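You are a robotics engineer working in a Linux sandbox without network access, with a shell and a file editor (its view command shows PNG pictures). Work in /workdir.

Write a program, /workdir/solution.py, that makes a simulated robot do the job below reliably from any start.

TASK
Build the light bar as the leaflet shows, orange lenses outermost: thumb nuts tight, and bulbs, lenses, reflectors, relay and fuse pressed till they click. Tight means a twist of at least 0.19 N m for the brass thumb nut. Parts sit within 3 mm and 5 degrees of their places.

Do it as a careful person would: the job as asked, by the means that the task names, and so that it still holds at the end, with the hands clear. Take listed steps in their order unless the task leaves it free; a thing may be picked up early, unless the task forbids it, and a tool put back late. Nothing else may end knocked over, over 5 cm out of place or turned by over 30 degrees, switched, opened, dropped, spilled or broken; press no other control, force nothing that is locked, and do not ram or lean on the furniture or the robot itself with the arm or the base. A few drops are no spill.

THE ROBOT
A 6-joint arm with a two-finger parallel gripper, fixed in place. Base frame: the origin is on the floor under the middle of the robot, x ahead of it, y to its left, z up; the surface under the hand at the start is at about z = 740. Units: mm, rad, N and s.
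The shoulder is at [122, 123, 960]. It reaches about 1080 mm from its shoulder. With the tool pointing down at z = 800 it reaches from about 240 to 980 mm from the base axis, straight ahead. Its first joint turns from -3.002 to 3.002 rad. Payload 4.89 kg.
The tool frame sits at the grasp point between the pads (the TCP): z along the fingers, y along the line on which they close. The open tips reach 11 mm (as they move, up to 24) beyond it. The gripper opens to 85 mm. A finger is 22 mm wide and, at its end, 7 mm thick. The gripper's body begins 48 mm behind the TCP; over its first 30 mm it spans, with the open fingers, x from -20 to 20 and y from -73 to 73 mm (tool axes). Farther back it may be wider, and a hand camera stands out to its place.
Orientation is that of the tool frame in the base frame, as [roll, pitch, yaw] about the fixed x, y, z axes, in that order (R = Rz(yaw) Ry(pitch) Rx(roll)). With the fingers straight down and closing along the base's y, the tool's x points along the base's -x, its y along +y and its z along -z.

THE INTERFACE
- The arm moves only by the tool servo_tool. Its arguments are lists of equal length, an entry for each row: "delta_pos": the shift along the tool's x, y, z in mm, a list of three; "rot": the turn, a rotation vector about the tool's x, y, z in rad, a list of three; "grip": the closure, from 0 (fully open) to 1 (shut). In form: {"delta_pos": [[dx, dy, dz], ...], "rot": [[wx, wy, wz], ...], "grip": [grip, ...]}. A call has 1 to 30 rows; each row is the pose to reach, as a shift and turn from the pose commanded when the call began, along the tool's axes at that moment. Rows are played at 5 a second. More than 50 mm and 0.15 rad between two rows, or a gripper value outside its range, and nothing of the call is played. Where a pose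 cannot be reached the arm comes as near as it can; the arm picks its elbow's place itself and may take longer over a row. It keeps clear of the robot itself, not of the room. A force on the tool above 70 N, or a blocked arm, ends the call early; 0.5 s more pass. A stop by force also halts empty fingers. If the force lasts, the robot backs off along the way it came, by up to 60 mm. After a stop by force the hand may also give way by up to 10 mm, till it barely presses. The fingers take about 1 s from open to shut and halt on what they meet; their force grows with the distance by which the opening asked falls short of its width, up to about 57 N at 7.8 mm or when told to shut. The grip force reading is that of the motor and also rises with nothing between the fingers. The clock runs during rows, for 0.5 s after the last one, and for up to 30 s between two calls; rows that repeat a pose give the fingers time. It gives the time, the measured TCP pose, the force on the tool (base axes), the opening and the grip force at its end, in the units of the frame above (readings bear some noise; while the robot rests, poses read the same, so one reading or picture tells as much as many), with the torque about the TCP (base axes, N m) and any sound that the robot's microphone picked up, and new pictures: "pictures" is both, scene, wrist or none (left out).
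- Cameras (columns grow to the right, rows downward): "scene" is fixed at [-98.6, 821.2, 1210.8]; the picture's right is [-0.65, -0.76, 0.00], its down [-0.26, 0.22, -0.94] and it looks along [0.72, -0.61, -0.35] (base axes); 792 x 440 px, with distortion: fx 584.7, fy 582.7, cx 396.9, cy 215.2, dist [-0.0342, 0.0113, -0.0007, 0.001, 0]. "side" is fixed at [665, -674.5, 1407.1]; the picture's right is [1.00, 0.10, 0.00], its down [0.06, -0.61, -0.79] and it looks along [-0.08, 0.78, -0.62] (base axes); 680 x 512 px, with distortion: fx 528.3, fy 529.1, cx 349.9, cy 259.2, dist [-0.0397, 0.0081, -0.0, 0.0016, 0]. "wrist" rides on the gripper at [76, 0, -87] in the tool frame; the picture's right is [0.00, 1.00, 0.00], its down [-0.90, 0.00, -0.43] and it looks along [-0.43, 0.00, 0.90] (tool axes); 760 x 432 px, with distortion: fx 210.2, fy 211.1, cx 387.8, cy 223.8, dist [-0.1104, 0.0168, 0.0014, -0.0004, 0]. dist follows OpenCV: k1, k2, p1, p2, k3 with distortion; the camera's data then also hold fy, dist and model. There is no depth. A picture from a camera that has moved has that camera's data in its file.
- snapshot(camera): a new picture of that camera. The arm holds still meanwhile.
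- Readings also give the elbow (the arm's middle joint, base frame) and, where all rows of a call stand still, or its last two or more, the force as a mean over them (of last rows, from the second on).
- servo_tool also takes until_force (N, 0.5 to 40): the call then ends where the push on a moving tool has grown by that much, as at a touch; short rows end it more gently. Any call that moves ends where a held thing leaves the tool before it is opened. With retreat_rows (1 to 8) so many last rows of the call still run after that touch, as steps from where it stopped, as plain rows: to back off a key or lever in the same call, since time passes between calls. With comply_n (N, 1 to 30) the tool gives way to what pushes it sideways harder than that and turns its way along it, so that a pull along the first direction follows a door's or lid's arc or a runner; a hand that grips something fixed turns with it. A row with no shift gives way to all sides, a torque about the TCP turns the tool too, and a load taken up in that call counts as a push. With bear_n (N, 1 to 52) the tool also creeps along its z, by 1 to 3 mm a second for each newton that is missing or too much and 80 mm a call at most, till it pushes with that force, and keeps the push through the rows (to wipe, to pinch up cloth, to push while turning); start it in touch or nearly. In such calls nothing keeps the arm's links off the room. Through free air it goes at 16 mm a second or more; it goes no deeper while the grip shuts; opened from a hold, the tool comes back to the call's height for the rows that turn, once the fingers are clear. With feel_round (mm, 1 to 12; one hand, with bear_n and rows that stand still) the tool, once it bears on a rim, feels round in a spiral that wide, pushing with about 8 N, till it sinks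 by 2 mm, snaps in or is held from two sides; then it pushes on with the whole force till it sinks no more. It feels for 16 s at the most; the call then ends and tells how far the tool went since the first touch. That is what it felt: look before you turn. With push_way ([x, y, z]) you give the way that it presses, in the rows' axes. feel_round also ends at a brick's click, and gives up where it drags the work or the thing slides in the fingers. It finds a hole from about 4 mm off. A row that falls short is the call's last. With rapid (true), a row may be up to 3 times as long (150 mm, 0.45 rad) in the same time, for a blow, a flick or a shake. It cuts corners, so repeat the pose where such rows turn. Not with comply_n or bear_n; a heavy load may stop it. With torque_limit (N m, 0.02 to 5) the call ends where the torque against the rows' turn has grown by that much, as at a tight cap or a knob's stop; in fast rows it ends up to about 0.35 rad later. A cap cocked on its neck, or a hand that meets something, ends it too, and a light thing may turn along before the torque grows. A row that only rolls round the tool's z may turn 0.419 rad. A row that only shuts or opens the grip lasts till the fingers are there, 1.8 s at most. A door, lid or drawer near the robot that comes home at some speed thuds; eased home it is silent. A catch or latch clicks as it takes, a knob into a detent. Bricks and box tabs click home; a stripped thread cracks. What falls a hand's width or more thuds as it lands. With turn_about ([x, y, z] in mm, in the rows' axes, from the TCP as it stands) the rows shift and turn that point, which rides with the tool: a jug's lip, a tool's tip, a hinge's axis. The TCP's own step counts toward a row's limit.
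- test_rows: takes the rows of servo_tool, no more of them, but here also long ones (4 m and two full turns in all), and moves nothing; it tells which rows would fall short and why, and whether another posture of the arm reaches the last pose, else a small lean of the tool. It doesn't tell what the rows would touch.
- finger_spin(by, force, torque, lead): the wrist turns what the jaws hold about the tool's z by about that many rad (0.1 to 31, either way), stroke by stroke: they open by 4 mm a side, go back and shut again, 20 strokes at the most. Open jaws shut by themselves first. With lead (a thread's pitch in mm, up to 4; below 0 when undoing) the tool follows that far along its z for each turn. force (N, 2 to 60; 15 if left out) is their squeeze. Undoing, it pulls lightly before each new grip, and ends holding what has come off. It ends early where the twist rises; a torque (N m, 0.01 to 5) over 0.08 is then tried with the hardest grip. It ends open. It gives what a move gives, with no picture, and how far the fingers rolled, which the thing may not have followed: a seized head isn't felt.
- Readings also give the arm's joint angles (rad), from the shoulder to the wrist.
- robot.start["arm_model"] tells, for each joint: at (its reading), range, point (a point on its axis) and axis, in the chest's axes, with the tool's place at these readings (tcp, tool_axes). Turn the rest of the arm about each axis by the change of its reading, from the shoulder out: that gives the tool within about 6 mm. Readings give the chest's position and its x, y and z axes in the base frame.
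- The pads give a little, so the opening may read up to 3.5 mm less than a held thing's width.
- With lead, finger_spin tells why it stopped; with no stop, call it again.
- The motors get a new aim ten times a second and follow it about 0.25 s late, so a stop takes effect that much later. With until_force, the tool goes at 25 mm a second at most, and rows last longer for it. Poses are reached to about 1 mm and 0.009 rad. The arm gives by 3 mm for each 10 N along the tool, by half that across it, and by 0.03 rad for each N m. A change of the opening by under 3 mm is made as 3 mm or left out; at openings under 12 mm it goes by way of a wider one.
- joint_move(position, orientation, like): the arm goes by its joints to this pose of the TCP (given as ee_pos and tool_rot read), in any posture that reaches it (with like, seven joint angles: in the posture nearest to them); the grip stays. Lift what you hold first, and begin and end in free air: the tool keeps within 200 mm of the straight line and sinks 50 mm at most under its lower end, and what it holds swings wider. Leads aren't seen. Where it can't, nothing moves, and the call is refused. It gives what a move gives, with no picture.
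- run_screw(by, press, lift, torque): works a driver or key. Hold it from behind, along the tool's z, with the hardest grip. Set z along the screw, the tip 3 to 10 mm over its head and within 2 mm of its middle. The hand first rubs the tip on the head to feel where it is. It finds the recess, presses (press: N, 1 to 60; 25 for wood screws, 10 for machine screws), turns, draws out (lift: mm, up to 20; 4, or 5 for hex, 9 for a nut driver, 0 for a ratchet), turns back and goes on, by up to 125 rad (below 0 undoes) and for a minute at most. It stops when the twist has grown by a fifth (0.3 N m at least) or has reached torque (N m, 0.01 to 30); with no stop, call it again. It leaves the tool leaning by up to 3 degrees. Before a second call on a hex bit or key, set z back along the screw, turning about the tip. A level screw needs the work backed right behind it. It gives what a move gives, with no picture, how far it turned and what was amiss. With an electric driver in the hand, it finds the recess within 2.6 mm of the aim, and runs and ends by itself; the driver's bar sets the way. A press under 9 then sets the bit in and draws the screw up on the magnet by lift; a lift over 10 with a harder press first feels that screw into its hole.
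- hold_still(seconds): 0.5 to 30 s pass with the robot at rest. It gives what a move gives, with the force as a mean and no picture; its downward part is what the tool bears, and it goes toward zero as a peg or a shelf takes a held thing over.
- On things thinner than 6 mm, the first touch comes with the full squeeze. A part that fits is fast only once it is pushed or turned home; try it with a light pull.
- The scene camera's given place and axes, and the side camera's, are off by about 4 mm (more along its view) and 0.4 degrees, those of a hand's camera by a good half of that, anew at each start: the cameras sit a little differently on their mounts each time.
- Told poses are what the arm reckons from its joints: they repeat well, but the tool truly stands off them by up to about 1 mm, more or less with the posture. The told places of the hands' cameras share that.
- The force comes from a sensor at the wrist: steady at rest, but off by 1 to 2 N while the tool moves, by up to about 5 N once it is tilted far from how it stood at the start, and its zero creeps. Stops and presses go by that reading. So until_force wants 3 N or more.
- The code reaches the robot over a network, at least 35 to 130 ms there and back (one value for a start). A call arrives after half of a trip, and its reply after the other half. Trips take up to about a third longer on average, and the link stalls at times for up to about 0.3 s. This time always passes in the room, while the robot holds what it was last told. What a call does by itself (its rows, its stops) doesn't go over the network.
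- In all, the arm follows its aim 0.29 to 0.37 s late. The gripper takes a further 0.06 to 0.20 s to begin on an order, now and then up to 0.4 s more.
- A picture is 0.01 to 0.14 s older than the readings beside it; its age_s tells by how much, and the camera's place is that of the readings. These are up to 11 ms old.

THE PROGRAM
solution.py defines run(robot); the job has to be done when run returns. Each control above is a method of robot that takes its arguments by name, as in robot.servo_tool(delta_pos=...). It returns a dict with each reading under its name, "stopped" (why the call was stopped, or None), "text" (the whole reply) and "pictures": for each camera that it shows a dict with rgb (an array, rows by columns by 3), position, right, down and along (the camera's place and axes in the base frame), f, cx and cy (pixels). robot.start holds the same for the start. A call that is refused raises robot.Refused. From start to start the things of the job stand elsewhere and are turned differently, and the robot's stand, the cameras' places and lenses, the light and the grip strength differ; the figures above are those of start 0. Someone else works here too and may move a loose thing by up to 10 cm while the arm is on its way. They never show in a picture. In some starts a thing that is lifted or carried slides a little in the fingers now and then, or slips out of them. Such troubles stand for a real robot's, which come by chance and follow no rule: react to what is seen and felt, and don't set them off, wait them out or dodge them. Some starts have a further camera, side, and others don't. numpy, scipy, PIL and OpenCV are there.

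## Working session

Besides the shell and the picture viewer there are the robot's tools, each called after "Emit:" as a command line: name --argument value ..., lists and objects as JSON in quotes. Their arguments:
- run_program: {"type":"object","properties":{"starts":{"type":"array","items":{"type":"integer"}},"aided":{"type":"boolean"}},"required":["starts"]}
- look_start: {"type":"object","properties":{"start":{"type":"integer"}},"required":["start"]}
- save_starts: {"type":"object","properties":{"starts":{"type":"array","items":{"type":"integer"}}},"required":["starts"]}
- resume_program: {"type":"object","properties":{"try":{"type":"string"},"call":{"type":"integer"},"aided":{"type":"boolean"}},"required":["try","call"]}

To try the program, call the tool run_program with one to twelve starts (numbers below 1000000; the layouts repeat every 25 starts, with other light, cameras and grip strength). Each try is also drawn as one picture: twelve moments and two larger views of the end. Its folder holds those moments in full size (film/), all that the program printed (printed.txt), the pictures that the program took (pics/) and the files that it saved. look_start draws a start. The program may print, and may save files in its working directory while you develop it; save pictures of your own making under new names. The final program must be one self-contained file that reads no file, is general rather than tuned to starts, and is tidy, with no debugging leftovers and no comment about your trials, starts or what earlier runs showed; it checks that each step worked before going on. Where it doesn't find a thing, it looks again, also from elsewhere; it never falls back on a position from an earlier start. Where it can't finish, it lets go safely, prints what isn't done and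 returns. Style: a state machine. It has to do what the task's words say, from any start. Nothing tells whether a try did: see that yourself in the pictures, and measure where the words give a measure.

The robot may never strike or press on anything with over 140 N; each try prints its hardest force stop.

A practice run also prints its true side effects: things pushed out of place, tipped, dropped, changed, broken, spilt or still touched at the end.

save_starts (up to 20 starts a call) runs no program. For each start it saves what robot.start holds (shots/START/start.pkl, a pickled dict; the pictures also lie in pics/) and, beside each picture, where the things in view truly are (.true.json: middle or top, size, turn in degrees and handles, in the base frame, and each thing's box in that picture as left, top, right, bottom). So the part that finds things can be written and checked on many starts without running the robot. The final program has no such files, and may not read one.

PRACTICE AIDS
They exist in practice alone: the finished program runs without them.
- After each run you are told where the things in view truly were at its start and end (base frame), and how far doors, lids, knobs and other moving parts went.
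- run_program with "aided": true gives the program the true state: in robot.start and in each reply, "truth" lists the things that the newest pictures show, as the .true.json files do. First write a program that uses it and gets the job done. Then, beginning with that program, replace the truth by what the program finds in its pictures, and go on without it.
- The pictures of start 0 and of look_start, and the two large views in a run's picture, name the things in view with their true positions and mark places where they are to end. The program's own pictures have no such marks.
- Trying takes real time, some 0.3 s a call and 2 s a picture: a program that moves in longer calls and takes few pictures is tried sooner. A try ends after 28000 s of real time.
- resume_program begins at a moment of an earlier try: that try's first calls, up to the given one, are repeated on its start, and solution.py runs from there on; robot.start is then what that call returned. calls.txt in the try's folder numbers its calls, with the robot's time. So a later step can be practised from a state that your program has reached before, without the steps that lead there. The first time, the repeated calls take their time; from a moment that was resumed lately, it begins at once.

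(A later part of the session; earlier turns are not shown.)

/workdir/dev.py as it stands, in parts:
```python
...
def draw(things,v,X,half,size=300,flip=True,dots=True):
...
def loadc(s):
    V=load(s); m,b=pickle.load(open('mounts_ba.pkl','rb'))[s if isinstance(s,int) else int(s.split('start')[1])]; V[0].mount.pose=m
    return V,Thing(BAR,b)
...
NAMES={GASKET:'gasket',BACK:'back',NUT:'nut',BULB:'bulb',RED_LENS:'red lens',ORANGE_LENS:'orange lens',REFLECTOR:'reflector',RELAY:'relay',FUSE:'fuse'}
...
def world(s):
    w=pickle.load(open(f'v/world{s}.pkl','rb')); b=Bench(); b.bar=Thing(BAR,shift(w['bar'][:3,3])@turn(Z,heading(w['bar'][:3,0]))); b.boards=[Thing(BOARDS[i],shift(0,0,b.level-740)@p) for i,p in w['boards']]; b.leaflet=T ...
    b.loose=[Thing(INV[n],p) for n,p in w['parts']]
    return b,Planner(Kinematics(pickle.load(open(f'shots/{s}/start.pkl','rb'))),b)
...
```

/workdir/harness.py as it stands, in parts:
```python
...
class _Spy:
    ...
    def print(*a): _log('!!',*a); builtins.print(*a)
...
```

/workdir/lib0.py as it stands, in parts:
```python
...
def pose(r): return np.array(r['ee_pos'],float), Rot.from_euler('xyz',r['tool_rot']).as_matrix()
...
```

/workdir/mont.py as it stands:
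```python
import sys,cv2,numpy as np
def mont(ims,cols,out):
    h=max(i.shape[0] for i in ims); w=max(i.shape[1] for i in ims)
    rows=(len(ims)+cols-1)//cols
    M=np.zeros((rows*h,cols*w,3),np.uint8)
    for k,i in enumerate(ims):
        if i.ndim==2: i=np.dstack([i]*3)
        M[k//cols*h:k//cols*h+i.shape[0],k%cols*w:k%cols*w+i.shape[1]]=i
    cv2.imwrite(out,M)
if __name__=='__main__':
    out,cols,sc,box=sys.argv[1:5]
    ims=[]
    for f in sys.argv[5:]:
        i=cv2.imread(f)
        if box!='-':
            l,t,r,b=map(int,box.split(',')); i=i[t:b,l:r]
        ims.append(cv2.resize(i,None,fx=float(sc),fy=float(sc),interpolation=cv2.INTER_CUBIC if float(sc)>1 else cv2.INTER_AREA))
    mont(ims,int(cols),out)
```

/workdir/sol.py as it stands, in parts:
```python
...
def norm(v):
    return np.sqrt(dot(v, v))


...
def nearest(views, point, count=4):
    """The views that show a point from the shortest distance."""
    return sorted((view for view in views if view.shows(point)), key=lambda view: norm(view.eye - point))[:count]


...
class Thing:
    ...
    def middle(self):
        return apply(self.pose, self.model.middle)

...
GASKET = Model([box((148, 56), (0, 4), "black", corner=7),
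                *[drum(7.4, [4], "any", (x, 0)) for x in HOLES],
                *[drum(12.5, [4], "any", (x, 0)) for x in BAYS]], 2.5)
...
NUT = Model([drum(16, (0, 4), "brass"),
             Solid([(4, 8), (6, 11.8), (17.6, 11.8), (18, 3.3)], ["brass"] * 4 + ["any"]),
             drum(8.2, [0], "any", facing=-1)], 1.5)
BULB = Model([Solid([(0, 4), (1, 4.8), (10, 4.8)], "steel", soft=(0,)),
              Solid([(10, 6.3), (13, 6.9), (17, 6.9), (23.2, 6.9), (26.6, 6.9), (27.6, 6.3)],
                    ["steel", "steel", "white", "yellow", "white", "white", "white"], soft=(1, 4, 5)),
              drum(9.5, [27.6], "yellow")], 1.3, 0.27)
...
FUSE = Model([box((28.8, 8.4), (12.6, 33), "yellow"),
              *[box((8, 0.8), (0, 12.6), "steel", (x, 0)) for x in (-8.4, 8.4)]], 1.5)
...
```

Emit:
resume_program --try "011_start0" --call 100

```text
start 0: the program ran to its end; ended at 286 s after 32 calls; force stops 0; side effects: none; picture: runs/012_start0/film.png
truly, at the start (base frame, mm): white light bar middle [701.0, 177.0, 760.0], turned -92.0 degrees; black gasket middle [825.0, 515.0, 759.0], turned -90.0 degrees; grey lamp back middle [740.0, 515.0, 756.0], turned -90.0 degrees; black gasket middle [836.0, -186.0, 759.0], turned -93.0 degrees; grey lamp back middle [751.0, -182.0, 757.0], turned -93.0 degrees; brass thumb nut middle [593.0, 589.0, 758.0], turned -90.0 degrees; led bulb middle [805.0, 632.0, 747.0], turned 85.0 degrees; brass thumb nut middle [604.0, 490.0, 758.0], turned 83.0 degrees; led bulb middle [540.0, 418.0, 756.0], turned 25.0 degrees; orange lens middle [659.0, 588.0, 763.0], turned -90.0 degrees; red lens middle [659.0, 515.0, 763.0], turned -90.0 degrees; round reflector middle [659.0, 442.0, 754.0], turned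 -90.0 degrees; blue relay middle [547.0, 458.0, 763.0], turned -176.0 degrees; brass thumb nut middle [539.0, -231.0, 758.0], turned -104.0 degrees; led bulb middle [564.0, -84.0, 756.0], turned -177.0 degrees; brass thumb nut middle [599.0, -120.0, 758.0], turned -94.0 degrees
truly, at the end (base frame, mm): white light bar middle [701.0, 177.0, 760.0], turned -92.0 degrees; black gasket middle [825.0, 515.0, 759.0], turned -90.0 degrees; grey lamp back middle [740.0, 515.0, 756.0], turned -90.0 degrees; black gasket middle [723.0, 36.0, 756.0], turned -92.0 degrees; grey lamp back middle [724.0, 36.0, 765.0], turned -92.0 degrees; brass thumb nut middle [593.0, 589.0, 758.0], turned -90.0 degrees; led bulb middle [805.0, 632.0, 747.0], turned 85.0 degrees; brass thumb nut middle [604.0, 490.0, 758.0], turned 83.0 degrees; led bulb middle [540.0, 418.0, 756.0], turned 25.0 degrees; orange lens middle [659.0, 588.0, 763.0], turned -90.0 degrees; red lens middle [659.0, 515.0, 763.0], turned -90.0 degrees; round reflector middle [659.0, 442.0, 754.0], turned -90.0 degrees; blue relay middle [547.0, 458.0, 763.0], turned -176.0 degrees; brass thumb nut middle [539.0, -231.0, 758.0], turned -104.0 degrees; led bulb middle [563.0, -83.0, 756.0], turned 146.0 degrees; brass thumb nut middle [722.0, -26.0, 777.0], turned -111.0 degrees
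open 254.4 -1.375 0.0 33.6  
shut 255.8 -1.375 0.02 23.3  
tight 259.1 -1.208 -0.17 23.3  stopped in row 7: the torque
open 260.2 -1.215 0.0 34.1  
shut 261.7 -1.213 -0.04 23.3  
s 262.6 -1.197 0.32 23.3  
s 263.4 -1.164 0.38 23.3  
s 264.3 -1.136 0.35 23.3  
s 265.2 -1.11 0.41 23.3  
s 266.1 -1.08 0.44 23.3  
s 267.0 -1.045 0.45 23.3  
s 267.9 -1.021 0.46 23.3  
s 268.8 -0.988 0.48 23.3  
s 269.7 -0.958 0.55 23.5  
s 270.6 -0.932 0.58 23.5  
s 271.4 -0.873 0.52 23.5  
s 272.3 -0.815 0.49 23.5  
s 273.2 -0.749 0.41 24.0  
s 274.1 -0.686 0.36 24.0  
s 275.0 -0.625 0.27 24.0  
s 275.9 -0.56 0.19 23.5  
s 276.8 -0.499 0.09 23.5  
s 277.7 -0.443 0.23 23.3  
s 278.6 -0.391 0.4 23.3  
s 279.4 -0.333 0.56 23.5  
s 280.3 -0.267 0.51 23.5  
s 281.2 -0.204 0.43 24.0  
s 282.1 -0.143 0.37 24.0  
s 283.0 -0.082 0.26 24.0  
s 283.9 -0.021 0.2 23.5  
s 284.8 0.044 0.09 23.5  
open 286.1 0.044 0.0 34.3
```

```bash
cd /workdir && cat t7.py && python - <<'E'
from dev import *
ims=[]
for s,M,c in ((1,GASKET,None),(10,GASKET,None),(14,NUT,None),(16,NUT,None),(22,BULB,None),(12,FUSE,None),(9,FUSE,None),(23,FUSE,None)):
    b,P=world(s); V,_=loadc(s)
    t=max([t for t in b.loose if t.model is M],key=lambda t:norm(t.middle[:2]))
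    print(s,NAMES[M],t.middle,t.pose[:3,2],t.pose[:3,0],norm((t.middle-P.kinematics.origin)[:2]))
    ims.append(draw([],nearest(V,t.middle)[0],t.middle,110 if M is GASKET else 55,300))
mont(ims,4,'v/o.png'); k=P.kinematics; print(k.origin,k.upper,k.fore,k.offset,k.wrist,k.hand,k.low,k.high)
E
```

```text
from dev import *
for s in map(int,sys.argv[1:]):
    b,P=world(s); t0=time.time(); out=[]
    for job in leaflet_jobs():
        c=sorted([t for t in b.loose if t.model is job.kind.model],key=lambda t:norm(t.middle-b.seat(job)[:3,3]))
        if not c: out.append('none'); continue
        t=c[0]; txt=job.kind.name.split()[-1][:3]
        for k in range(3):
            m=P.to_seat(t,job) or P.aside(t,job)
            if not m: txt+=f' FAIL{t.middle.round()}{t.pose[:3,2]}'; break
            if not m.final or m.cost>4.6: txt+=f" {'' if m.final else 'A'}{m.cost:.1f}({lean(m.pose@m.grip)},{lean(m.target@m.grip)},{m.opening-m.width:.0f})"
            t.pose=m.target
            if m.final: break
        t.pose=b.seat(job); job.part=t; b.loose.remove(t); b.fitted.append(t)
        if len(txt)>3: out.append(txt)
    print(s,'; '.join(out),f'{time.time()-t0:.0f}s',flush=True)
1 gasket [926.95 579.86 758.93] [-0. -0.  1.] [-0.07  1.    0.  ] 1043.0245767225601
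10 gasket [867.14 674.   759.4 ] [ 0.   -0.01  1.  ] [-0.    1.    0.01] 1051.5514679320365
14 nut [598.28 687.35 752.41] [ 0.01  1.   -0.04] [-0.04 -0.04 -1.  ] 872.9814380556722
16 nut [541.08 832.01 751.56] [-0.02  1.   -0.06] [ 0.17 -0.06 -0.98] 960.9465448046717
22 bulb [784.98 731.97 747.06] [ 0.99  0.11 -0.01] [-0.   -0.07 -1.  ] 1030.1605896074177
12 fuse [ 559.53 -186.39  753.64] [ 0.27  0.96 -0.  ] [-0.96  0.27  0.01] 533.0811868061015
9 fuse [ 649.17 -124.37  753.53] [-0.2  -0.98  0.01] [ 0.98 -0.2  -0.  ] 602.0736618752644
23 fuse [568.5  -51.94 757.15] [ 0.95 -0.23 -0.21] [0.24 0.97 0.  ] 511.23458785257293
[ 59.9  -0.1 959.9] 424.9645961642208 392.00541422428597 134.01194154328536 100.01450783295323 241.99835174090754 [-2.83 -1.52  0.3  -1.01  0.35 -2.91] [2.83 1.81 2.72 4.62 2.79 2.91]
```

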